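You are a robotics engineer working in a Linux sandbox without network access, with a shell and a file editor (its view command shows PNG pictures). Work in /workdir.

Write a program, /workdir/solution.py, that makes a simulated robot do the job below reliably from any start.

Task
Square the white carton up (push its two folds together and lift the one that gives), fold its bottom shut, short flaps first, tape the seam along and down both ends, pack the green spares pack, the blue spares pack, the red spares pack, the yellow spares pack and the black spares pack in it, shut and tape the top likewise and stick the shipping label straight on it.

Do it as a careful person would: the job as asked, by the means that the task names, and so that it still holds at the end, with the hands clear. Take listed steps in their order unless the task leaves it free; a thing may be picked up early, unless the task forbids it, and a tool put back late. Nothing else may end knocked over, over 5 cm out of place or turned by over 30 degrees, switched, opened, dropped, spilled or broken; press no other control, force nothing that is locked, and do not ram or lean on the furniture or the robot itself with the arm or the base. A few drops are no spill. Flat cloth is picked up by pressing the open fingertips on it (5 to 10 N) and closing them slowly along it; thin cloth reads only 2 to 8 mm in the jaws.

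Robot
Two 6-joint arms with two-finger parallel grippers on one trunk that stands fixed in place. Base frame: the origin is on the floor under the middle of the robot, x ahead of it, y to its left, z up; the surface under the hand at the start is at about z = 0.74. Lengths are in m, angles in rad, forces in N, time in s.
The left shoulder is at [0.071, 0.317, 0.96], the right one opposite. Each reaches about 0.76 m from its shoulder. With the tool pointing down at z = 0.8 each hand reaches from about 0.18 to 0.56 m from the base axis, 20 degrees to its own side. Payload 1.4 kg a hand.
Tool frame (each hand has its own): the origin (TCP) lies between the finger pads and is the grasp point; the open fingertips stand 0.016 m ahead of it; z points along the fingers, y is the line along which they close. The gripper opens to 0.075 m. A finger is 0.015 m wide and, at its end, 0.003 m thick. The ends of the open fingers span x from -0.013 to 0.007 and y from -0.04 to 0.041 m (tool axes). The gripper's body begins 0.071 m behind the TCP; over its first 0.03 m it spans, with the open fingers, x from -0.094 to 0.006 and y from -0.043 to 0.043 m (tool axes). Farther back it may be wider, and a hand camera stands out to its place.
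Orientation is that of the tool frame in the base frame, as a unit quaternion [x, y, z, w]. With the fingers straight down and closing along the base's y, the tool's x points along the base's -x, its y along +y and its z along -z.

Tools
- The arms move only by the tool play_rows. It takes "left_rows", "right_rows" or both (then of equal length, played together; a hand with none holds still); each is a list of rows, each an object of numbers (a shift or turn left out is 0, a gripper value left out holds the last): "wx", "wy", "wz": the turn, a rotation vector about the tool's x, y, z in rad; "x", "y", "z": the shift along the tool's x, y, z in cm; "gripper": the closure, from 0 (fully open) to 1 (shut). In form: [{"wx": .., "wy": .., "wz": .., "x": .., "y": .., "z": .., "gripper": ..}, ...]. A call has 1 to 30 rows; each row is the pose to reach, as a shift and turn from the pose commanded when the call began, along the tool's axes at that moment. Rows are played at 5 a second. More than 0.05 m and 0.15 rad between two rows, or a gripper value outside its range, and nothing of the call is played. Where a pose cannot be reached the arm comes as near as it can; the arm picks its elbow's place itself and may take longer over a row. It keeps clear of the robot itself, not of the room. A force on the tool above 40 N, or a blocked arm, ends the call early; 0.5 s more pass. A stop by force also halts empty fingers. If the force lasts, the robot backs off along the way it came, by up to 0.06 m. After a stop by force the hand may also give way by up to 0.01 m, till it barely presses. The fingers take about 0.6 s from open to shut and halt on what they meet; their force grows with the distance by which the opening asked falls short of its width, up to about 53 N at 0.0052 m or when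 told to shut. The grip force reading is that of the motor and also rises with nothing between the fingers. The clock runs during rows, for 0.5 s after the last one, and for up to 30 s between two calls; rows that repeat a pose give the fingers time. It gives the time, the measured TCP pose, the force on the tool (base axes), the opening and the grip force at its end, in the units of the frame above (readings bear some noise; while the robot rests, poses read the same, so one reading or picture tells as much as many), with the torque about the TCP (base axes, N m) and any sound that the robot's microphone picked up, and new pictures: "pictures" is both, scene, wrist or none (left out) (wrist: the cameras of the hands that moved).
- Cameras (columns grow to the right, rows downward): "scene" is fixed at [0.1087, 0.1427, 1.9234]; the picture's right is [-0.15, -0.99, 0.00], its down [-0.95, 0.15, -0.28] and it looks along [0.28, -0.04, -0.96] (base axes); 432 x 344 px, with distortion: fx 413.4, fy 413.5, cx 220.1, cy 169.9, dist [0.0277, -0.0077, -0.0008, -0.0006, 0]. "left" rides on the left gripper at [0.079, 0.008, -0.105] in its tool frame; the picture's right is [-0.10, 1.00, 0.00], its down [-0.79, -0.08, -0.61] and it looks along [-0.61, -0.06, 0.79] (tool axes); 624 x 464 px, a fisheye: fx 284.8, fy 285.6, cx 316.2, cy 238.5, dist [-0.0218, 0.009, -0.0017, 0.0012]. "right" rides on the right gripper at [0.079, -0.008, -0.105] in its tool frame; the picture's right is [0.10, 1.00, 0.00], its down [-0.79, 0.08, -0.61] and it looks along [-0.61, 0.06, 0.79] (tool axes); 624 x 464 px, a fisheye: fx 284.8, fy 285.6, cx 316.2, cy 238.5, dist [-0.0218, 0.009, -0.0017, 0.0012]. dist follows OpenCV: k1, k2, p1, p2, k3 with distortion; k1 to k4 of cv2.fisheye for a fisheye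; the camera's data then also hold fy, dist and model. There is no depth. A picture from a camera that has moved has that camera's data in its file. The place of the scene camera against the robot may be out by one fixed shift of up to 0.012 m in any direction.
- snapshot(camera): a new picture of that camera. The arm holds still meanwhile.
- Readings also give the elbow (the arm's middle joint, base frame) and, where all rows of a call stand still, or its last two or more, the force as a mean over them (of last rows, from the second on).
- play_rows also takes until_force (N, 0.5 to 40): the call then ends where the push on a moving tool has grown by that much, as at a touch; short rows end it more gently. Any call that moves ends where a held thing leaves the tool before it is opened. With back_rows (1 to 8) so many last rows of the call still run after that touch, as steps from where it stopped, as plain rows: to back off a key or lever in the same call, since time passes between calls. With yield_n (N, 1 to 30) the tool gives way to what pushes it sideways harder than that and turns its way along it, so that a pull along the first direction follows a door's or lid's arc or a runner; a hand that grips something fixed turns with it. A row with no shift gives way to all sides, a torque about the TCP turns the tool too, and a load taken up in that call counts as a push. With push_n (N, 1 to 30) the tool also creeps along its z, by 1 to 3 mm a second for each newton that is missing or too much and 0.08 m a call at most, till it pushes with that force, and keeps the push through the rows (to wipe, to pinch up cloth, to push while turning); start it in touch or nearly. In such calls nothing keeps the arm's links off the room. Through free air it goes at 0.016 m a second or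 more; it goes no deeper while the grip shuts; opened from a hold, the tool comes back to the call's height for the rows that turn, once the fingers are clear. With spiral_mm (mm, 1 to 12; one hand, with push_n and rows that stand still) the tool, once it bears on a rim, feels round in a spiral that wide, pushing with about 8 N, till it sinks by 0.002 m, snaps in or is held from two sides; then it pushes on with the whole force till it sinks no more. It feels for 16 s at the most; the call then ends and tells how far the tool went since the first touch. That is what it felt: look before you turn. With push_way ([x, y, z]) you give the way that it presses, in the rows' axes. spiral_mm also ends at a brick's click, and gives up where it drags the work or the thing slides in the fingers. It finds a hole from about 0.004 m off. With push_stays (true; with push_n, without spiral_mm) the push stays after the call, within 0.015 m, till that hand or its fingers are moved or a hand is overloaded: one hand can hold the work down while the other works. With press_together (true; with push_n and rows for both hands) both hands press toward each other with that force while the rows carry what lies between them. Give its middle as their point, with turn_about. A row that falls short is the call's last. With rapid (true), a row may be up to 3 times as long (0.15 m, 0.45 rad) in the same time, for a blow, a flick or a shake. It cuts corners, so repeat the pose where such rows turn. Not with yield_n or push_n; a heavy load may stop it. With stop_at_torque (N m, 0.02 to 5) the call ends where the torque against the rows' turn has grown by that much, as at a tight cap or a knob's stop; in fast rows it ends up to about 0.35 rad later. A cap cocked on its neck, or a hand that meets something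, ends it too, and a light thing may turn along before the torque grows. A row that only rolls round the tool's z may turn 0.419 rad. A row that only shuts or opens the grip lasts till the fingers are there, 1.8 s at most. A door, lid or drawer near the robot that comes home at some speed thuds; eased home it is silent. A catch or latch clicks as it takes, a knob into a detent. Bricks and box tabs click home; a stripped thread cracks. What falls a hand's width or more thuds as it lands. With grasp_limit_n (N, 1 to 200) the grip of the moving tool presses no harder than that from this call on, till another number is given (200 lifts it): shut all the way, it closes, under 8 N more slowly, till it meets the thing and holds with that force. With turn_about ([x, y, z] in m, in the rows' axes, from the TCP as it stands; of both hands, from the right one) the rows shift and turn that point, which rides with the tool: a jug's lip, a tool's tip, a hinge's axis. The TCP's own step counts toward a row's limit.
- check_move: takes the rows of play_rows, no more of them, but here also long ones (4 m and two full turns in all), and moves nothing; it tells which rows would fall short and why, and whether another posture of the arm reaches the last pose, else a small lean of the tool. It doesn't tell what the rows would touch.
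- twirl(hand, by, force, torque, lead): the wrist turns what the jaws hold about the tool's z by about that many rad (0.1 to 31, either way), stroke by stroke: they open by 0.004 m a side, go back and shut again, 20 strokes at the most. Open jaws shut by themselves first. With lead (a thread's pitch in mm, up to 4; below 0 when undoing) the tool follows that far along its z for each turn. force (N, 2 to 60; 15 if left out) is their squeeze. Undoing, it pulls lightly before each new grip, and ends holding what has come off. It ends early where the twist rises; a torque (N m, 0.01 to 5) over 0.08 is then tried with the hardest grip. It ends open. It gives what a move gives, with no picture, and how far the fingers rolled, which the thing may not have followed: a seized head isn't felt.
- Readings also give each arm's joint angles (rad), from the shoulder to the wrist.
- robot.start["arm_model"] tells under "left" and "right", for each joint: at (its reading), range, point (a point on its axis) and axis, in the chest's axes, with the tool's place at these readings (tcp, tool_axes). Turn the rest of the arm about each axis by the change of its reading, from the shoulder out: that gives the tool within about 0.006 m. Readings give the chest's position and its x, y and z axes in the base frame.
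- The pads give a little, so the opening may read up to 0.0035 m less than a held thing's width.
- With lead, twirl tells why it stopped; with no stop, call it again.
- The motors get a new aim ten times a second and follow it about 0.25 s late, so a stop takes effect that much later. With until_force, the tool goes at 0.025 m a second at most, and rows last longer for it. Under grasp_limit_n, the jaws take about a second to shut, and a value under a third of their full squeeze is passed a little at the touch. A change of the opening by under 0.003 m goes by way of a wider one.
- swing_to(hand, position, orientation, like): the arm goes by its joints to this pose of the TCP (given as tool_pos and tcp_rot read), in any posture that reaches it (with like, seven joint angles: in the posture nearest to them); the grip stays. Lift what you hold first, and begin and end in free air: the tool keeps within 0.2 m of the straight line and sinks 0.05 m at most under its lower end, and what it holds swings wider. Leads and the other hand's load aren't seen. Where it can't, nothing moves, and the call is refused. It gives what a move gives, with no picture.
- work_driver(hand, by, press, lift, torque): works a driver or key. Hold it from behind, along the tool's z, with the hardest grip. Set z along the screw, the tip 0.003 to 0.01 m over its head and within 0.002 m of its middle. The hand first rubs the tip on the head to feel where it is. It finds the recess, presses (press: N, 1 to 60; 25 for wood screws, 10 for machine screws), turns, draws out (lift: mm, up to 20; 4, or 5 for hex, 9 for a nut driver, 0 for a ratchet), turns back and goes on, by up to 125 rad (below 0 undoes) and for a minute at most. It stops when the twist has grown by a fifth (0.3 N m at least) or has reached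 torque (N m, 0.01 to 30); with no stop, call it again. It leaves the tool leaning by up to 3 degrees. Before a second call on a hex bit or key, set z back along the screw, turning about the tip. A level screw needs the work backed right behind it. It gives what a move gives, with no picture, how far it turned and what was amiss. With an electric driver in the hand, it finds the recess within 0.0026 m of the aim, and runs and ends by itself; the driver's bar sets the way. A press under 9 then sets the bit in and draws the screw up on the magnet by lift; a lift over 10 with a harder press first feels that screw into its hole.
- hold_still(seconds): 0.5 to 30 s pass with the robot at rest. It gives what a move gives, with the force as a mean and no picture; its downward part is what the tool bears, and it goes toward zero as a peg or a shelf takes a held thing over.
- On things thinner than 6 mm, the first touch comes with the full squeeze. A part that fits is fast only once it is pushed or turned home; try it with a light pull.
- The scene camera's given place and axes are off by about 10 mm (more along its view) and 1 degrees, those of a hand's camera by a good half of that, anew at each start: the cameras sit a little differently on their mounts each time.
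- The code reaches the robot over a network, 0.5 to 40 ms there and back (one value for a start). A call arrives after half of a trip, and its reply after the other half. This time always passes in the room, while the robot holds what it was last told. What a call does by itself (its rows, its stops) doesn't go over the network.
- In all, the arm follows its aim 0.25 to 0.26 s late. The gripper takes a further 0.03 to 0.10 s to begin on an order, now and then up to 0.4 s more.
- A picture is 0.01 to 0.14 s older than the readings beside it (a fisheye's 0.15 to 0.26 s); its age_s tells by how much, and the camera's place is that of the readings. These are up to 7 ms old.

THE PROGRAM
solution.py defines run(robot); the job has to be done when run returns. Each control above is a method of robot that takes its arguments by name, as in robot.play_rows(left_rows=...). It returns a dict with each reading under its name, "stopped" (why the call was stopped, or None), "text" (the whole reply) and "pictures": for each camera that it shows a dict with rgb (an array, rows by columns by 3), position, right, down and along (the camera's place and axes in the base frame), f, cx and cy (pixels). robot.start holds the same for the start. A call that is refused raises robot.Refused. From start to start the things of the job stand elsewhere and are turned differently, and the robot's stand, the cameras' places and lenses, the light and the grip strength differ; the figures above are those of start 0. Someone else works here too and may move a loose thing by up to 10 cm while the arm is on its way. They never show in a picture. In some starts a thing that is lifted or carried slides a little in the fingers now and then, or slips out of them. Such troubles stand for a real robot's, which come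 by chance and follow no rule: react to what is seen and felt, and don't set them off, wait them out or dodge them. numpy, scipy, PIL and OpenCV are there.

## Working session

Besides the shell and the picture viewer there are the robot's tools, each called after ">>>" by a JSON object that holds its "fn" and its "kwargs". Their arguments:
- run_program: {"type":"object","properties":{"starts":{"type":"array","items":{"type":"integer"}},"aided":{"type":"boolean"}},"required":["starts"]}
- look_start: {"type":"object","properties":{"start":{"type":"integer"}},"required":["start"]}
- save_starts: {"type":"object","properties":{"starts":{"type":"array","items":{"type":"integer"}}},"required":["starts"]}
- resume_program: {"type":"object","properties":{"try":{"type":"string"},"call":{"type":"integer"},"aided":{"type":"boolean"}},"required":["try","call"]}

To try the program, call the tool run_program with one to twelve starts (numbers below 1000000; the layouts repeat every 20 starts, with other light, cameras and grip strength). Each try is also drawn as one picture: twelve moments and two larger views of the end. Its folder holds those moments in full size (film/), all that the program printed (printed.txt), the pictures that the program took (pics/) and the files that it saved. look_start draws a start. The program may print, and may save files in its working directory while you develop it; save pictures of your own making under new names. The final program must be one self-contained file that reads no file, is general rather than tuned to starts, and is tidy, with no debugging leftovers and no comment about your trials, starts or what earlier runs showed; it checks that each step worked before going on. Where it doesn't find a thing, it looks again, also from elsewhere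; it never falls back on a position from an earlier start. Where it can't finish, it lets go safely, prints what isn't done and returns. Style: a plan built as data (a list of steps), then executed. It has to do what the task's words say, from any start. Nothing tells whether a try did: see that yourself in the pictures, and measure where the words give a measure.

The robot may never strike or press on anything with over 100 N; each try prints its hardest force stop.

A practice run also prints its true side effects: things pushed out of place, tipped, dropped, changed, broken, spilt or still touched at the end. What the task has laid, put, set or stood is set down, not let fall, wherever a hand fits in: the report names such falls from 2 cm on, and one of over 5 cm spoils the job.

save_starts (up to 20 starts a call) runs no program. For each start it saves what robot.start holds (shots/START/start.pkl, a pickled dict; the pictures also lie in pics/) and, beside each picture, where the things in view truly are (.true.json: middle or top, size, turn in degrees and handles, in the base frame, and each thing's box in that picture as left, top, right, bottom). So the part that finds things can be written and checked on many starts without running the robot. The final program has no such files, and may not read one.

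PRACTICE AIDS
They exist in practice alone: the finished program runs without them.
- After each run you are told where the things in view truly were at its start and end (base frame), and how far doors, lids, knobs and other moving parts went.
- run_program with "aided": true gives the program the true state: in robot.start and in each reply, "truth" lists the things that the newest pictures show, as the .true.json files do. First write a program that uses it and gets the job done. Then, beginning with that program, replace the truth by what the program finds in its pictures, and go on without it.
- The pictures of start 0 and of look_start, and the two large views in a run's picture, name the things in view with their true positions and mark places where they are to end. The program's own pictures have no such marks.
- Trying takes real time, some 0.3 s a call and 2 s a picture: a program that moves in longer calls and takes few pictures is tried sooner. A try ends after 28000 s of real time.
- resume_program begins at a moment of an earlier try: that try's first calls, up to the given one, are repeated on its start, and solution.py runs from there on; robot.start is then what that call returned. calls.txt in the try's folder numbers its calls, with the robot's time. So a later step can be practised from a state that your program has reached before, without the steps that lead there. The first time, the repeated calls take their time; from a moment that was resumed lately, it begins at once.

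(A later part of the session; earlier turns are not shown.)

```bash
cd /workdir && cat src/h_poses.py src/i_layout.py src/j_job.py
```

```text
from f_plan import *

CARRY_GRASPS = [Frame([0.03, 0, ROLL[2]], ry(-rad(tilt)) @ DOWN) for tilt in (0, 15, 30)]
TAPING_GRASP = Frame([0.045, 0, ROLL[2]], rz(np.pi) @ DOWN)
GUN_IN_HAND = np.c_[TAPING_GRASP.local(make_gun().balls()[:, :3]), make_gun().balls()[:, 3]]
FAR_TILTS = (0, 15, 30, 45)
SPRING, CREASE_TIME = 0.61, 10
TURN_PITCH, SLIDE_PITCH = 113, 165
FLOOR = 0.009
BERTHS = {"green": (0.035, 0.035, 0, 12), "blue": (0.035, -0.06, 0, 12), "red": (-0.024, -0.053, 0, 0),
          "yellow": (-0.024, 0.023, 0, 0), "black": (-0.024, 0.008, PACKS["yellow"][2], 0)}
LABEL_SPOT, LABEL_PINCH = -0.046, -0.041

# The roller's way: along the seam, height over the top, the gun's lean, push along the seam, push down.
TAPE_START = [(-0.17, -0.06, 10, 0, 0)]
TAPE_STICK = [(-0.14, -0.06, 15, 0, 0), (-0.136, -0.06, 15, 4.5, 0)]
TAPE_UP = [(-0.136, -0.015, 15, 4, 0), (-0.136, 0.002, 15, 1.5, 0), (-0.128, 0.018, 15, 0, 0), (-0.112, 0.018, 15, 0, 0),
           (-0.112, 0.014, 15, 0, 7), (-0.06, 0.014, 15, 0, 7), (0, 0.014, 25, 0, 6), (0.03, 0.014, 32, 0, 6)]
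TAPE_ON = [(0.07, 0.014, 0, 0, 7), (0.1, 0.014, -52, 0, 5)]
TAPE_DOWN = [(0.112, 0.014, -52, 0, 5), (0.122, 0.014, -52, 0, 2), (0.133, 0.01, -52, 0, 1), (0.136, -0.005, -52, -1, 0),
             (0.136, -0.015, -52, -4.5, 0), (0.136, -0.062, -52, -4.5, 0)]
TAPE_EASE = [(0.138, -0.062, -52, 0, 0)]
TAPE_CUT = [(0.16, -0.062, -30, 0, 0), (0.24, -0.04, -22, 0, 0)]


def aimed(frame, spot, R, point=TIP, push=(0, 0, 0), grip=None):
    return Goal(frame(spot), frame.R @ R, point, frame.R @ push, grip)


def inward(arm, pitch, lean, camera):
    """Tool axes: the fingers pitched forward from straight up, then leaned toward the other arm, the camera inside (1) or outside (-1)."""
    way, across = ry(rad(pitch))[:, 2], -Y * arm.side
    c, s = np.cos(rad(lean)), np.sin(rad(lean))
    return axes(way * c + across * s, camera * (across * c - way * s))


def outward(arm, spot, tilt, lean=0, roll=0):
    """Tool axes: the fingers down, tilted away from the shoulder, leaned sideways and rolled."""
    x, y, _ = spot - arm_base(arm.hand)
    return rz(np.arctan2(y, x)) @ ry(-rad(tilt)) @ rx(rad(lean)) @ DOWN @ rz(rad(roll))


def holding(frame, grasp, up=0.0, grip=None):
    return Goal(frame(grasp.p) + UP * up, frame.R @ grasp.R, grip=grip)


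def pack_grasps(colour, tilts=(0, 8, -8, 15, -15, 22, -22)):
    """Grasps by a pack's top, the more central and upright ones first."""
    length, _, height = PACKS[colour]
    ways = sorted(product((0, 0.2, -0.2, 0.36, -0.36), tilts, (0, np.pi)), key=lambda way: abs(way[0]) + abs(way[1]) / 60)
    return [Frame([share * length, 0, height - 0.003], rz(turn) @ ry(rad(tilt)) @ DOWN) for share, tilt, turn in ways]


def stowing(carton, colour, grasp):
    """From over the open flaps down to a pack's berth, where those by the far wall lean a little toward the robot."""
    x, y, z, lean = BERTHS[colour]
    low = FLOOR + z + PACKS[colour][1] / 2 * np.sin(rad(lean))
    return [holding(carton.frame.then([x, y, height], ry(-rad(angle)) @ rz(-np.pi / 2)), grasp)
            for height, angle in ((0.22, 14), (0.13, lean), (0.07, lean), (low, lean))]


def backing(frame, slant, out=0.0, up=0.0, slew=0, **more):
    """The left fingertips against the fold that stays on the table."""
    return aimed(frame, [0, 0.124 + out, 0.002 + up], rz(rad(slew)) @ rx(-rad(np.interp(slant, [25, 95], [25, 48]))) @ DOWN, **more)


def lifted_fold(slant):
    return np.array([0, -0.12 - 0.17 * np.cos(rad(slant)), 0.004 + 0.17 * np.sin(rad(slant))])


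def prying(frame, slant, out=0.0, up=0.0, slew=0, tilt=45, **more):
    """The right fingers, a little apart, round the fold that gives."""
    return aimed(frame, lifted_fold(slant) + [0, -out, up], rz(-rad(slew)) @ rx(rad(tilt)) @ DOWN, [0, -0.002, 0.008], **more)


def clamping(arm, middle, pitch, out=0.0, force=0.0, grip=None):
    """Spread fingertips against an end wall: high up to carry the carton level, at its middle to turn it."""
    up, lean = (0.035, 42) if pitch == SLIDE_PITCH else (0, 47)
    return aimed(middle, [0, arm.side * (HALF_LENGTH + 0.003 + out), up], inward(arm, pitch, lean, 1), push=-Y * arm.side * force, grip=grip)


def on_flap(name, angle, radius, off=0.0):
    """A point on the outside of an upper flap that is bent in by an angle, and that side's normal, in the axes of the top."""
    way, c, s = FLAP_WAYS[name], np.cos(rad(angle)), np.sin(rad(angle))
    normal = way * c + UP * s
    return way * [HALF_WIDTH, HALF_LENGTH, 0] + UP * SHORT_HINGE * abs(way[1]) + (UP * c - way * s) * radius + normal * off, normal


def folding(arm, top, angle, off=0.0, force=0.0, grip=None):
    """Shut fingertips on the hand's own short flap."""
    spot, normal = on_flap(arm.hand, angle, 0.06, 0.004 + off)
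    R = inward(arm, np.interp(angle, [0, 70], [150, 175]), np.interp(angle, [0, 120], [52, 32]), -1)
    return aimed(top, spot, R, push=-normal * force, grip=grip)


def sinking(top, pitch, up=0.0, force=0.0, grip=None):
    """Open fingers on the edges of both short flaps."""
    return aimed(top, [-0.04, 0, SHORT_HINGE - 0.022 + up], ry(rad(pitch)), push=-UP * force, grip=grip)


def pinching(arm, top, flap, style, angle, out=0.0, off=0.0, **more):
    """The left fingers round the end of a long flap."""
    along, lean, camera = style
    R = inward(arm, 180 - FLAP_WAYS[flap][0] * angle, lean, camera)
    return aimed(top, on_flap(flap, angle, 0.064, off)[0] + Y * (along + out), R, (0, 0, 0), **more)


def creasing(arm, top, flap, angle, off=0.0, force=0.0, grip=None):
    """The shut right fingertips on a long flap."""
    return aimed(top, on_flap(flap, angle, 0.064, SKIN + off)[0] - Y * 0.07, inward(arm, 165, 18, -1), push=-UP * force, grip=grip)


def straddling(arm, top, up=0.0, force=0.0, out=0.0, grip=None):
    """The open left fingers on both long flaps, either side of the seam."""
    return aimed(top, [0, 0.085 + out, SKIN + up], inward(arm, np.interp(up, [0.02, 0.07], [180, 168]), 22, -1), push=-UP * force, grip=grip)


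def dabbing(arm, spot, style, up=0.0, force=0.0, grip=None):
    """Shut fingertips on a level face."""
    return Goal(spot + UP * up, outward(arm, spot, *style), TIP, -UP * force, grip)


def taping(top, way, grasp=TAPING_GRASP):
    R = TAPING_GRASP.R.T @ grasp.R
    return [aimed(top, [0, y, z], axes(X, rx(rad(lean)) @ -UP) @ R, grasp.local(ROLLER), [0, along, -down]) for y, z, lean, along, down in way]


def label_place(top):
    return top.then([LABEL_SPOT, 0, SKIN], rz(np.pi / 2))


def label_holding(frame, style, along=0.0, up=0.0, grip=None):
    """The right fingertips above and below the near end of a label that lies in this frame."""
    tilt, slew, camera = style
    return aimed(frame, [LABEL_PINCH + along, 0, up], ry(rad(tilt)) @ rz(rad(slew)) @ axes(X, -Y * camera), grip=grip)
from h_poses import *


class Knack:
    """A piece of hand work on the carton: keys(arm, carton, *style) gives its telling goals in one of its styles.

    raised names the flaps that stand up meanwhile; beside(carton) gives the goals of the tape gun meanwhile.
    """

    def __init__(self, hand, what, keys, styles=((),), width=0.0, raised=(), burden=NOTHING, beside=lambda carton: []):
        self.hand, self.what, self.keys, self.styles, self.raised, self.beside = hand, what, keys, list(styles), raised, beside
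        self.shape = dict(width=width, burden=burden)


def clamp_knacks(*pitches):
    return [Knack(hand, "clamp the carton", lambda arm, carton: [clamping(arm, carton.middle, pitch, out) for pitch in pitches for out in (0, 0.04)],
                  width=0.06) for hand in SIDE]


def pinch_knack(flap, styles, raised):
    keys = lambda arm, carton, *style: [pinching(arm, carton.top, flap, style, *key) for key in ((81, 0), (81, 0.05), (40, 0), (0, 0), (0, 0.07))]
    return Knack("left", f"pinch the {flap} flap", keys, styles, 0.01, raised)


def stow_knack(colour):
    return Knack("left", f"stow the {colour} pack", lambda arm, carton, grasp: stowing(carton, colour, grasp)[::-1], zip(pack_grasps(colour)),
                 PACKS[colour][1] + 0.008, tuple(FLAP_WAYS))


DAB_STYLES = sorted(product((0, 15, 30), (0, 20, -20), (0, -90, 90)), key=lambda style: np.abs(style) @ [1, 1, 0.3])
LABEL_STYLES = sorted(product((25, 35, 45), range(-75, 76, 15), (1, -1)), key=lambda style: 3 * style[0] + abs(style[1]))
SLEWS = [(0,), (10,), (-10,), (20,), (-20,), (30,)]
BACK = Knack("left", "back the carton", lambda arm, carton, slew: [backing(carton.frame, *key, slew) for key in ((0, 0.01, 0.05), (0, 0.01, 0), (65, 0, 0))], SLEWS)
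PRY = Knack("right", "pry the carton", lambda arm, carton, slew: [prying(carton.frame, *key, slew) for key in ((2, 0.025, 0.05), (2, 0.025, 0.006), (65, 0, 0))],
            SLEWS, 0.02)
SQUARE = [Knack("left", "back the carton", lambda arm, carton: [backing(carton.frame, 95, out, out) for out in (0, 0.04)]),
          Knack("right", "bend the carton", lambda arm, carton: [prying(carton.frame, 65, 0.06, 0.04), prying(carton.frame, 129, tilt=20)], width=0.02)]
FOLD = [Knack(hand, "fold a short flap", lambda arm, carton: [folding(arm, carton.top, *key) for key in ((0, 0.035), (60,), (124,))],
              raised=("far", "near")) for hand in SIDE]
SINK = Knack("right", "hold the short flaps", lambda arm, carton, pitch: [sinking(carton.top, pitch, up) for up in (0, 0.07)],
             zip((165, 172, 158)), JAWS, ("near",))
PINCH = {"far": pinch_knack("far", product((0.102,), (45, 55, 35, 65), (1,)), ("near",)),
         "near": pinch_knack("near", product((0.11,), (80, 90, 70, 100), (-1, 1)), ())}
CREASE = Knack("right", "crease the flaps", lambda arm, carton: [creasing(arm, carton.top, flap, 85, off) for flap in PINCH for off in (0, 0.065)])
STRADDLE = Knack("left", "hold the seam", lambda arm, carton: [straddling(arm, carton.top, up) for up in (0, 0.06)], width=JAWS)
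TAPE = Knack("right", "run the tape gun", lambda arm, carton: taping(carton.top, TAPE_START + TAPE_UP[2::5] + TAPE_ON + TAPE_EASE + TAPE_CUT),
             width=0.022, burden=GUN_IN_HAND)
ANCHOR = Knack("left", "hold the carton down", lambda arm, carton, spot, style: [dabbing(arm, carton.top(spot), style, up) for up in (0, 0.03)],
               product([(x, y, SKIN) for x in (0, -0.05, 0.05) for y in (0.05, 0.02, -0.01)], DAB_STYLES),
               beside=lambda carton: taping(carton.top, TAPE_ON[-1:] + TAPE_DOWN[2::3]))
SEAL = [TAPE, PINCH["near"], PINCH["far"], STRADDLE, CREASE, SINK, *FOLD, ANCHOR]
STOW = {colour: stow_knack(colour) for colour in PACKS}

# Where the carton is worked on: its stance there, the work, and the places (x, y, yaw) to choose from.
STATIONS = {
    "square": ("tube", SQUARE + clamp_knacks(TURN_PITCH), ((0.42, 0.4, 0.44, 0.38), (0.04, 0, 0.08), (0,))),
    "turn": ("on flaps", clamp_knacks(TURN_PITCH + 90, SLIDE_PITCH), ((0.42, 0.4, 0.44), (0, 0.04), (0,))),
    "bottom": ("on flaps", clamp_knacks(SLIDE_PITCH, TURN_PITCH) + SEAL, ((0.45, 0.43, 0.47, 0.41), (-0.06, -0.08, -0.04, -0.1, -0.02), (4, 0, 10))),
    "pack": ("upright", clamp_knacks(TURN_PITCH + 90, SLIDE_PITCH) + list(STOW.values()), ((0.42, 0.4, 0.44), (0.04, 0, 0.08), (0,))),
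    "top": ("upright", clamp_knacks(SLIDE_PITCH) + SEAL, ((0.47, 0.45, 0.49, 0.43), (-0.08, -0.06, -0.1, -0.04, -0.01), (4, 0, 10, -6))),
}


class Layout:
    """Chooses where and in what style the work is done, and keeps the room for it free."""

    def __init__(self, planner):
        self.planner, self.rig, self.things = planner, planner.rig, planner.things
        self.stations, self.reserved = {}, NOTHING

    def fixtures(self):
        return {name: self.things[name] for name in ("table", "sheet", "feeder")}

    def try_knack(self, knack, carton, things, beat=-1.0):
        """The room that a knack has at a carton, its best style, and balls that outline the arm at it."""
        arm, shut = getattr(self.rig, knack.hand), Carton(carton.frame, carton.stance, shut=90)
        shut.flaps.update(dict.fromkeys(knack.raised, 0))
        shut.hollow = len(knack.raised) == 4
        partner = np.vstack([NOTHING] + [self.planner.posed(self.rig.right, goal, **TAPE.shape) for goal in knack.beside(carton)])
        keys = lambda *style: knack.keys(arm, carton, *style)
        room, style = self.planner.best(arm, knack.styles, keys, beat, touch=["carton"], things={**things, "carton": shut}, partner=partner, **knack.shape)
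        return room, style, [] if style is None else [self.planner.posed(arm, goal, **knack.shape) for goal in keys(*style)]

    def style(self, knack):
        style = self.try_knack(knack, self.things["carton"], self.things, TIGHT)[1]
        if style is None:
            raise Trouble(f"the {knack.hand} hand has no room to {knack.what}")
        return style

    def choose_station(self, name):
        stance, knacks, choices = STATIONS[name]
        fixed, least = self.fixtures(), 0.1 ** 2
        for x, y, yaw in product(*choices):
            carton = Carton(standing(x, y, rad(yaw)), stance)
            balls = [carton.frame.balls(carton.balls())]
            lack = min(box_gaps(balls[0], [box for thing in fixed.values() for box in thing.boxes()]).min() - ROOMY, 0) ** 2
            for knack in knacks:
                if lack < least:
                    room, _, outlines = self.try_knack(knack, carton, fixed, ROOMY - np.sqrt(least - lack) - 0.001)
                    lack, balls = lack + (ROOMY - room) ** 2, balls + outlines * (knack is not TAPE)
            if lack < least:
                least, self.stations[name], needed = lack - 1e-5, carton, balls
        if name not in self.stations:
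            raise Trouble("the table has no room for the work")
        self.reserved = np.vstack([self.reserved] + needed)

    def choose_stations(self):
        flat = self.things["carton"]
        self.stations, before = {}, flat.frame
        self.reserved = np.vstack([balls for knack in (BACK, PRY) for balls in self.try_knack(knack, flat, self.fixtures())[2]])
        for name in STATIONS:
            self.choose_station(name)
            carton = self.stations[name]
            self.reserved = np.vstack([self.reserved] + [before.toward(carton.frame, share).balls(carton.balls()) for share in (0, 0.33, 0.67)])
            before = carton.frame
        self.reserved = self.reserved[self.reserved[:, 2] - self.reserved[:, 3] < TABLE + 0.1]

    def spare(self, thing):
        """How far a thing is from the room that the work needs."""
        return box_gaps(self.reserved, thing.boxes()).min()

    def free_places(self, name, xs, ys, yaws, apart, spare):
        """Places on the table where a thing is clear of the others and of the work, the nearest first."""
        thing, table = self.things[name], self.things["table"].frame
        others, balls = [box for other in self.things if other != name for box in self.things[other].boxes()], thing.balls()
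        for x, y, yaw in sorted(product(xs, ys, yaws), key=lambda place: np.hypot(*(thing.frame.p[:2] - place[:2]))):
            frame = standing(x, y, rad(yaw))
            on_table = np.abs(table.local(frame(np.vstack(thing.solids[-3:])))[:, :2] - TABLE_SIZE / 2) < TABLE_SIZE / 2 - 0.02
            if on_table.all() and box_gaps(frame.balls(balls), others).min() > apart and self.spare(thing.moved(frame)) > spare:
                yield frame
from g_eyes import *
from i_layout import *

HOVER, LIFT = 0.075, 0.035


class Job:
    """What the steps work with: the arms, the eyes, what is known of the table, and picking and placing."""

    def __init__(self, robot):
        self.rig, self.things = Rig(robot), {}
        self.left, self.right = self.arms = self.rig.arms
        self.planner = Planner(self.rig, self.things)
        self.eyes, self.layout = Eyes(self.planner), Layout(self.planner)
        self.held, self.homes = {}, {}
        self.seam_held = False

    @property
    def carton(self):
        return self.things["carton"]

    def move(self, goals, **pace):
        self.rig.move(goals, **pace)

    def go(self, goals, **scene):
        self.planner.go(goals, **scene)

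    def rest(self, *arms):
        goals = {arm: at_rest(arm) for arm in arms if not np.allclose(arm.goal.p, at_rest(arm).p)}
        if goals:
            self.go(goals)

    def check_reached(self, what, within, *arms):
        if any(np.linalg.norm(arm.where(arm.goal.point) - arm.goal.spot) > within for arm in arms):
            raise Trouble(what)

    def check_grip(self, arm, name, width):
        if abs(arm.width + 0.001 - width) > 0.005:
            raise Trouble(f"the {name} is not in the {arm.hand} hand")

    def usable(self, arm, name, frame, grasps, room=0.008, **more):
        """The grasps in which the hand can take or leave a thing at a place, with any more things about."""
        thing = self.things[name]
        others = {other: self.things[other] for other in self.things if other != name}
        gap = self.planner.gauge(arm, [name], {**others, **more}, (), width=min(thing.width + 0.024, JAWS))
        return (grasp for grasp in grasps if self.planner.rate(arm, [holding(frame, grasp, up) for up in (0, HOVER)], gap, room) > room)

    def take(self, arm, name, grasp):
        thing = self.things[name]
        self.go({arm: holding(thing.frame, grasp, HOVER, closure_for(thing.width + 0.024))}, rest=2)
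        self.eyes.confirm(arm, name)
        self.move({arm: [holding(thing.frame, grasp, up) for up in (LIFT, 0)]}, speed=0.08)
        self.rig.grip(1, arm)
        self.check_grip(arm, name, thing.width)
        self.homes.setdefault(name, thing.frame)
        self.held[arm] = name, self.things.pop(name), grasp
        balls = thing.balls()
        arm.load, arm.burden = (thing.weight, grasp.local(thing.centre)), np.c_[grasp.local(balls[:, :3]), balls[:, 3]]
        self.move({arm: holding(thing.frame, grasp, LIFT)}, speed=0.08)
        self.check_grip(arm, name, thing.width)

    def part_with(self, arm, frame):
        name, thing, _ = self.held.pop(arm)
        self.things[name], thing.frame = thing, frame
        arm.load, arm.burden = None, NOTHING

    def put(self, arm, frame=None):
        """Set down what the hand holds, at a place or where it was taken."""
        _, thing, grasp = self.held[arm]
        frame = frame or thing.frame
        self.go({arm: holding(frame, grasp, LIFT)}, speed=0.16)
        self.move({arm: holding(frame, grasp)}, speed=0.05)
        self.part_with(arm, frame)
        self.rig.grip(closure_for(thing.width + 0.024), arm)
        self.move({arm: holding(frame, grasp, HOVER)}, speed=0.1)

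    def carry(self, arm, name, places, grasps):
        """Carry a thing to the first of these places that can be reached with it; tells whether there is one."""
        grasps = list(self.usable(arm, name, self.things[name].frame, grasps))
        for frame in places if grasps else ():
            for grasp in self.usable(arm, name, frame, grasps):
                self.rest(self.rig.other(arm))
                self.take(arm, name, grasp)
                self.put(arm, frame)
                return True
        return False

    def let_go(self):
        """Back off whatever the hands touch, set down what they hold and go to rest."""
        self.seam_held = False
        for arm in self.arms:
            if arm in self.held and abs(arm.width - self.held[arm][1].width) > 0.006:
                grasp, (p, R) = self.held[arm][2], arm.pose()
                fallen = Frame(p, R @ grasp.R.T).then(-grasp.p)
                self.part_with(arm, standing(*fallen.p[:2], fallen.yaw))
            if arm not in self.held and self.planner.gauge(arm)(arm.q) < 0.01:
                self.move({arm: Goal(*arm.pose(), grip=closure_for(arm.width + 0.008))}, rest=2)
                ways = [UP * 0.04 * up - arm.goal.R[:, 2] * 0.04 * back + Y * 0.04 * arm.side * out for up, back, out in product((1, 0), repeat=3)]
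                way, = self.planner.best(arm, zip(ways), lambda way: [arm.goal.but(way)])[1]
                self.move({arm: arm.goal.but(way)}, speed=0.05)
        for arm in list(self.held):
            self.rest(self.rig.other(arm))
            self.put(arm)
        self.rest(*self.arms)
```

```bash
cd /workdir && cat src/k_table.py src/l_carton.py src/n_run.py
```

```text
from j_job import *

# What is looked for at first: by which hand, and between which corners.
SOUGHT = {"table": ("right", (0.08, -0.75), (0.38, -0.35)), "sheet": ("left", (0.48, -0.3), (0.9, 0.45)),
          "feeder": ("right", (0.22, -0.68), (0.82, -0.05)), "gun": ("right", (0.12, -0.58), (0.6, 0)),
          **dict.fromkeys(PACKS, ("left", (0.12, -0.1), (0.85, 0.78)))}


def calibrate(job):
    """Find the flat carton, and from many views of it how the arms and their cameras are off."""
    job.things["unseen"] = UNSEEN
    job.rest(*job.arms)
    for y, swing in ((0.05, 20), (0.15, 0), (-0.05, 40)):
        views = job.eyes.look(job.arms, np.array([0.42, y, TABLE]), 0.42, 55, swing)
        match, frame = max((search([view], FLAT_PATTERN, (0.17, -0.25), (0.62, 0.35), rad(range(-42, 43, 6))) for view in views), key=lambda found: found[0])
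        if match > 0.6:
            break
    else:
        raise Trouble("the flat carton is not to be seen")
    carton, views = Carton(frame.then(-Y * FLAT_MIDDLE)), []
    for arm in job.arms:
        job.rest(job.rig.other(arm))
        for goal in job.planner.varied_views(arm, frame(Y * 0.04 * arm.side), 7):
            job.go({arm: goal}, rest=2)
            views.append(job.eyes.view(arm))
    if job.eyes.calibrate(views, [carton], WIDE)[0] < 60 * len(views):
        raise Trouble("the views of the flat carton do not agree")
    job.things["carton"], job.first_views = carton, views


def survey(job):
    """Find everything else on the table."""
    makers = {"table": make_table, "sheet": make_sheet, "feeder": make_feeder, "gun": make_gun}
    views, found = list(job.first_views), {}
    for arm, (x, y) in product(job.arms[::-1], ((0.55, 0.3), (0.4, 0.45))):
        job.rest(job.rig.other(arm))
        views += job.eyes.look([arm], np.array([x, y * arm.side, TABLE]), 0.38, 65)
    for name, (hand, low, high) in SOUGHT.items():
        found[name] = make_pack(name) if name in PACKS else makers[name]()
        targets = list(product((0.7, 0.3), repeat=2))
        while not job.eyes.spot(found[name], views, low, high):
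            if not targets:
                raise Trouble(f"the {name} is not to be seen")
            arm = getattr(job, hand)
            job.rest(job.rig.other(arm))
            views += job.eyes.look([arm], np.r_[low + np.subtract(high, low) * targets.pop(), TABLE], 0.38, 60)
    job.things.update(found)
    del job.things["unseen"]
    job.layout.choose_stations()


def park_gun(job):
    """Lay the tape gun aside, turned so that it can be taken up for taping."""
    arm = job.right
    for spare in (0.035, 0.02, 0.01):
        places = job.layout.free_places("gun", np.arange(0.18, 0.62, 0.02), np.arange(-0.6, -0.1, 0.02), range(-150, 151, 10), spare, spare)
        if job.carry(arm, "gun", (frame for frame in places if any(job.usable(arm, "gun", frame, [TAPING_GRASP], 0.015))), CARRY_GRASPS):
            return
    raise Trouble("there is no place to lay the tape gun aside")


def stowing_grasps(job, colour, carton):
    """The grasps in which a pack goes to its berth, the roomiest first."""
    arm, knack, walls = job.left, STOW[colour], Carton(carton.frame, "upright")
    walls.hollow = True
    gap = job.planner.gauge(arm, ["carton"], {**job.layout.fixtures(), "carton": walls}, (), **knack.shape)
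    rated = [(job.planner.rate(arm, knack.keys(arm, carton, grasp), gap, 0.005), grasp) for grasp, in knack.styles]
    return [grasp for room, grasp in sorted(rated, key=lambda pair: -min(pair[0], 0.012)) if room > 0.005]


def draw_near(job, colour):
    """Slide a pack that cannot be grasped where it lies toward the robot, under the fingertips."""
    arm, pack = job.left, job.things[colour]
    job.eyes.find(arm, colour)
    others, balls = [box for name, thing in job.things.items() if name != colour for box in thing.boxes()], pack.balls()
    spot, frame = pack.frame(UP * PACKS[colour][2]), pack.frame
    homeward = unit((arm_base(arm.hand) - spot) * [1, 1, 0])

    def worth(shift):
        gap = min(box_gaps(Frame(frame.p + shift * share, frame.R).balls(balls), others).min() for share in np.linspace(0.2, 1, 5))
        graspable = any(job.usable(arm, colour, Frame(frame.p + shift, frame.R), pack_grasps(colour, FAR_TILTS), 0.02))
        return min(gap, 0.015), graspable, shift @ homeward - np.linalg.norm(shift) * (1.5 if graspable else 0)

    shift = max((rz(rad(bearing)) @ homeward * length for bearing in range(-60, 61, 15) for length in (0.04, 0.07, 0.1, 0.14)), key=worth)
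    styles = sorted(product(range(20, 81, 10), (0,), (0, 90, -90)), key=lambda style: style[0] + abs(style[2]) / 4)
    style = job.planner.choose(arm, f"reach the {colour} pack", styles, lambda *style: [dabbing(arm, spot + shift * k, style, up) for k in (0, 1) for up in (0, 0.04)],
                               touch=[colour], width=0.015)
    job.go({arm: dabbing(arm, spot, style, 0.04, grip=0.8)})
    job.move({arm: [dabbing(arm, spot, style), dabbing(arm, spot, style, 0, 5), dabbing(arm, spot + shift, style, 0, 5),
                    dabbing(arm, spot + shift, style), dabbing(arm, spot + shift, style, 0.04)]}, speed=0.05)
    pack.frame = Frame(frame.p + shift, frame.R)
    job.eyes.find(arm, colour)


def pack_places(job, colour, grasps, spare, carton):
    """Free places from which a pack can be taken in one of these grasps while the carton stands open."""
    places = job.layout.free_places(colour, np.arange(0.18, 0.66, 0.025), np.arange(0.1, 0.76, 0.025), range(0, 180, 30), 0.03, spare)
    return (frame for frame in places if any(job.usable(job.left, colour, frame, grasps, 0.018, open_carton=carton)))


def make_room(job):
    """Bring each pack to where it is out of the way and within reach."""
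    arm, carton = job.left, job.layout.stations["pack"]
    for _ in range(4):
        amiss = [colour for colour in PACKS if job.layout.spare(job.things[colour]) < 0.012
                 or not any(job.usable(arm, colour, job.things[colour].frame, pack_grasps(colour, FAR_TILTS), 0.012, open_carton=carton))]
        if not amiss:
            return
        for colour in sorted(amiss, key=lambda colour: np.linalg.norm(job.things[colour].frame.p - arm_base(arm.hand))):
            grasps = pack_grasps(colour, FAR_TILTS)
            if not any(job.usable(arm, colour, job.things[colour].frame, grasps)):
                draw_near(job, colour)
            places = chain(*(pack_places(job, colour, wanted, 0.022, carton) for wanted in (stowing_grasps(job, colour, carton)[:4], grasps[:8])))
            job.carry(arm, colour, places, grasps)
    raise Trouble("the packs cannot be got out of the way")


def stow(job, colour):
    """Set a pack down in the open carton."""
    arm, pack = job.left, job.things[colour]
    job.rest(job.right)
    grasps = stowing_grasps(job, colour, job.carton)
    if not any(job.usable(arm, colour, pack.frame, grasps + pack_grasps(colour, FAR_TILTS))):
        draw_near(job, colour)
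    if not any(job.usable(arm, colour, pack.frame, grasps)):
        job.carry(arm, colour, pack_places(job, colour, grasps[:4], -1, job.carton), pack_grasps(colour, FAR_TILTS))
    grasp = next(job.usable(arm, colour, pack.frame, grasps), None)
    if grasp is None:
        raise Trouble(f"the {colour} pack cannot be taken up for packing")
    job.take(arm, colour, grasp)
    job.eyes.find_carton([job.right])
    job.rest(job.right)
    above, *down = stowing(job.carton, colour, grasp)
    job.go({arm: above}, speed=0.16)
    job.move({arm: down}, speed=0.07)
    job.check_grip(arm, colour, pack.width)
    job.check_reached(f"the {colour} pack does not go down to its berth", 0.012, arm)
    job.part_with(arm, pack.frame)
    del job.things[colour]
    job.move({arm: arm.goal.but(grip=closure_for(pack.width + 0.008))}, rest=3)
    job.move({arm: above}, speed=0.1)


def return_gun(job):
    if not job.carry(job.right, "gun", [job.homes["gun"]], CARRY_GRASPS):
        raise Trouble("the tape gun's place cannot be reached")
    job.eyes.confirm(job.right, "gun")
from k_table import *


def square_up(job):
    """Push the folds together till the right one gives, lift it, and bend it past square so that it stays."""
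    left, right = job.arms
    frame, slews = job.carton.frame, job.layout.style(BACK) + job.layout.style(PRY)
    job.go({left: backing(frame, 0, 0.008, 0.05, slews[0], grip=1), right: prying(frame, 2, 0.025, 0.05, slews[1], grip=0.72)}, rest=2)
    job.eyes.confirm_carton(left, right)
    job.move({left: backing(frame, 0, 0.008, 0, slews[0]), right: prying(frame, 2, 0.025, 0.006, slews[1])}, speed=0.05)
    job.move({left: backing(frame, 0, 0, 0, slews[0], push=[0, -2, -4]), right: prying(frame, 2, 0, 0.006, slews[1], push=[0, 2, 0])}, speed=0.03)

    def squeeze(slant, force, up=0.0):
        push = unit([0, 0.12, 0.004] - lifted_fold(slant)) * force
        job.move({left: backing(frame, slant, 0, up, slews[0], push=[0, -push[1], 0 if up else -3]),
                  right: prying(frame, slant, 0, 0, slews[1], push=push)}, speed=0.05)

    for key in ((8, 14), (15, 16), (25, 14), (40, 9), (60, 6), (65, 4, 0.004)):
        squeeze(*key)
    frame, slews = job.layout.stations["square"].frame, (0, 0)
    job.things["carton"] = Carton(frame, "tube", 92)
    for key in ((80, 4, 0.004), (95, 4, 0.004)):
        squeeze(*key)
    job.move({right: prying(frame, 100, tilt=35, push=[0, 2, -8])}, speed=0.05)
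    job.move({left: backing(frame, 95, 0.04, 0.04)})
    job.carton.slant = 100
    job.rest(left)
    job.move({right: [prying(frame, slant, tilt=85 - slant / 2, push=[0, 2, -8]) for slant in (115, 129)]}, speed=0.06)
    job.rig.wait(CREASE_TIME)
    release = [prying(frame, slant, 0.015, 0.02, tilt=min(45, 95 - slant / 2)) for slant in (130, 115, 105, 95, 85, 75, 65)]
    job.move({right: release + [prying(frame, 65, 0.06, 0.04)]}, speed=0.04)
    job.carton.slant = 92
    job.eyes.find_carton()


def clamp(job, pitch):
    middle = job.carton.middle
    job.go({arm: clamping(arm, middle, pitch, 0.04, grip=0.2) for arm in job.arms}, rest=2)
    job.eyes.confirm_carton(*job.arms)
    job.move({arm: [clamping(arm, middle, pitch), clamping(arm, middle, pitch, 0, 7)] for arm in job.arms}, speed=0.04)


def unclamp(job, carton, pitch):
    job.things["carton"] = carton
    job.move({arm: [clamping(arm, carton.middle, pitch, 0, 7), clamping(arm, carton.middle, pitch, 0.04)] for arm in job.arms}, speed=0.04)
    job.eyes.find_carton()


def tip_over(job, stance, station):
    """Lift the carton between both hands and give it a quarter turn forward."""
    start, end = job.carton, Carton(job.layout.stations[station].frame, stance)
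    corners = start.middle.local(start.frame(start.solids[0]))
    clamp(job, TURN_PITCH)
    way = []
    for share in np.linspace(0, 1, 7):
        height = 0.015 - (corners @ ry(share * np.pi / 2)[2]).min()
        way.append((start.frame.toward(end.frame, share).then(UP * height), TURN_PITCH + 90 * share))
    job.move({arm: [clamping(arm, middle, pitch, 0, 7) for middle, pitch in way] for arm in job.arms}, speed=0.1, spin=0.45)
    unclamp(job, end, TURN_PITCH + 90)


def shift(job, station, lift=0.0):
    """Slide or lift the carton to another place between both hands."""
    start, end = job.carton, copy(job.carton)
    end.frame = job.layout.stations[station].frame
    clamp(job, SLIDE_PITCH)
    job.move({arm: [clamping(arm, carton.middle.then(UP * lift), SLIDE_PITCH, 0, 7) for carton in (start, end)] for arm in job.arms}, speed=0.07)
    unclamp(job, end, SLIDE_PITCH)


def fold_short_flaps(job, bend):
    """Bend both short flaps in past level, so that they spring back to about level."""
    top = job.carton.top
    job.go({arm: folding(arm, top, 0, 0.035, grip=1) for arm in job.arms})
    job.move({arm: [folding(arm, top, 0, 0.015)] + [folding(arm, top, angle, 0, 2) for angle in (*range(15, 121, 15), bend)] for arm in job.arms}, speed=0.04)
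    job.check_reached("the short flaps do not give", 0.015, *job.arms)
    job.rig.wait(CREASE_TIME)
    job.move({arm: [folding(arm, top, angle) for angle in range(115, 39, -15)] + [folding(arm, top, 35, 0.035)] for arm in job.arms}, speed=0.04)
    job.carton.flaps.update(left=SPRING * bend, right=SPRING * bend)
    job.eyes.find_carton()


def fold_long_flaps(job):
    """Fold and crease the long flaps, and leave the left hand holding them shut."""
    left, right = job.arms
    carton, top = job.carton, job.carton.top
    pitch, = job.layout.style(SINK)
    for flap, knack in PINCH.items():
        style, rests_at = job.layout.style(knack), carton.flaps[flap]
        pinch = lambda *where, **more: pinching(left, top, flap, style, *where, **more)
        if flap == "far":
            job.go({right: sinking(top, pitch, 0.07, grip=0), left: pinch(rests_at, 0.07, grip=0.3)})
            job.move({right: [sinking(top, pitch), sinking(top, pitch, 0, 4)]}, speed=0.08)
        else:
            job.go({left: pinch(rests_at, 0.07, grip=0.3)})
        job.move({left: pinch(rests_at)}, speed=0.08)
        job.rig.grip(1, left)
        if left.width < 0.001:
            raise Trouble(f"the {flap} flap is not in the left hand")
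        job.move({left: [pinch(angle) for angle in np.linspace(rests_at, 58, 4)[1:]]}, speed=0.05)
        if flap == "far":
            job.move({right: sinking(top, pitch, 0.07)}, speed=0.08)
            job.move({right: creasing(right, top, flap, 80, 0.05, grip=1), left: pinch(58, push=-2 * UP)}, by_joints=True, speed=0.1)
        else:
            job.move({right: creasing(right, top, "far", 90, 0.065)}, speed=0.08)
        job.move({right: creasing(right, top, flap, 80, 0.045), left: pinch(81, push=-2 * UP)}, speed=0.08)
        job.move({right: [creasing(right, top, flap, 80, 0.005), creasing(right, top, flap, 80, 0, 6)]}, speed=0.06)
        job.move({left: pinch(80, 0, 0.003, grip=0.85)}, rest=2)
        job.move({left: pinch(80, 0.05, 0.003)}, speed=0.08)
        job.move({right: creasing(right, top, flap, 90, 0, 12)}, speed=0.05)
        carton.flaps[flap] = SPRING * 90
        job.check_reached(f"the {flap} flap does not lie flat", 0.012, right)
    job.go({left: straddling(left, top, 0.065, grip=0)})
    job.move({left: [straddling(left, top, up, force) for up, force in ((0.035, 0), (0.02, 7), (0, 12))]}, speed=0.04)
    job.move({left: straddling(left, top, 0, 22), right: creasing(right, top, "near", 90, 0.04)}, speed=0.05)
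    job.check_reached("the long flaps do not stay shut", 0.008, left)
    carton.flaps = dict.fromkeys(FLAP_WAYS, 90)
    job.seam_held = True


def tape_seam(job):
    """Run the tape gun up the right end, along the seam and down the left end, while the left hand holds the carton."""
    left, right = job.arms
    job.eyes.find_carton([right])
    top = job.carton.top
    spot, style = job.layout.style(ANCHOR)
    job.take(right, "gun", TAPING_GRASP)
    job.go({right: taping(top, TAPE_START)[0]}, speed=0.16, rest=2)
    job.move({right: taping(top, TAPE_STICK)}, speed=0.04, rest=3)
    job.move({right: taping(top, TAPE_UP)}, speed=0.03)
    job.move({left: [straddling(left, top, 0.03), straddling(left, top, 0.04, out=0.14)]}, speed=0.08)
    job.seam_held = False
    swept = np.vstack([job.planner.posed(right, goal) for goal in taping(top, [(0.08, 0.014, lean, 0, 0) for lean in range(30, -61, -15)])])
    waiting = lambda x, y, z: [dabbing(left, np.array([x, y, z]), style, grip=1)]
    job.go({left: waiting(*job.planner.choose(left, "wait", product((0.4, 0.33, 0.26), (0.35, 0.45, 0.55), (1.0, 0.94)), waiting, partner=swept))[0]})
    job.move({right: taping(top, TAPE_ON)}, speed=0.05)
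    job.go({left: dabbing(left, top(spot), style, 0.03)})
    job.move({left: [dabbing(left, top(spot), style), dabbing(left, top(spot), style, 0, 18)]}, speed=0.04)
    job.move({right: taping(top, TAPE_DOWN + TAPE_EASE)}, speed=0.02)
    job.move({left: dabbing(left, top(spot), style, 0.03)}, speed=0.04)
    swept = np.vstack([job.planner.posed(right, goal) for goal in taping(top, TAPE_EASE + TAPE_CUT)])
    job.go({left: waiting(*job.planner.choose(left, "wait", product((0.4, 0.33, 0.26), (0.35, 0.45, 0.55), (1.0, 0.94)), waiting, partner=swept))[0]})
    job.move({right: taping(top, TAPE_CUT)}, speed=0.05)
    job.put(right)
    job.eyes.find_carton()
from l_carton import *

PLAN = [
    ("find the carton", calibrate),
    ("find the other things", survey),
    ("lay the tape gun ready", park_gun),
    ("move the packs out of the way", make_room),
    ("square the carton up", square_up),
    ("turn the carton bottom up", tip_over, "on flaps", "turn"),
    ("move the carton to where its bottom is shut", shift, "bottom", 0.008),
    ("fold the short bottom flaps", fold_short_flaps, 132),
    ("fold the long bottom flaps", fold_long_flaps),
    ("tape the bottom", tape_seam),
    ("lay the carton on its side", tip_over, "on side", "pack"),
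    ("stand the carton on its bottom", tip_over, "upright", "pack"),
    *[(f"pack the {colour} spares pack", stow, colour) for colour in PACKS],
    ("move the carton to where its top is shut", shift, "top"),
    ("fold the short top flaps", fold_short_flaps, 124),
    ("fold the long top flaps", fold_long_flaps),
    ("tape the top", tape_seam),
]
```

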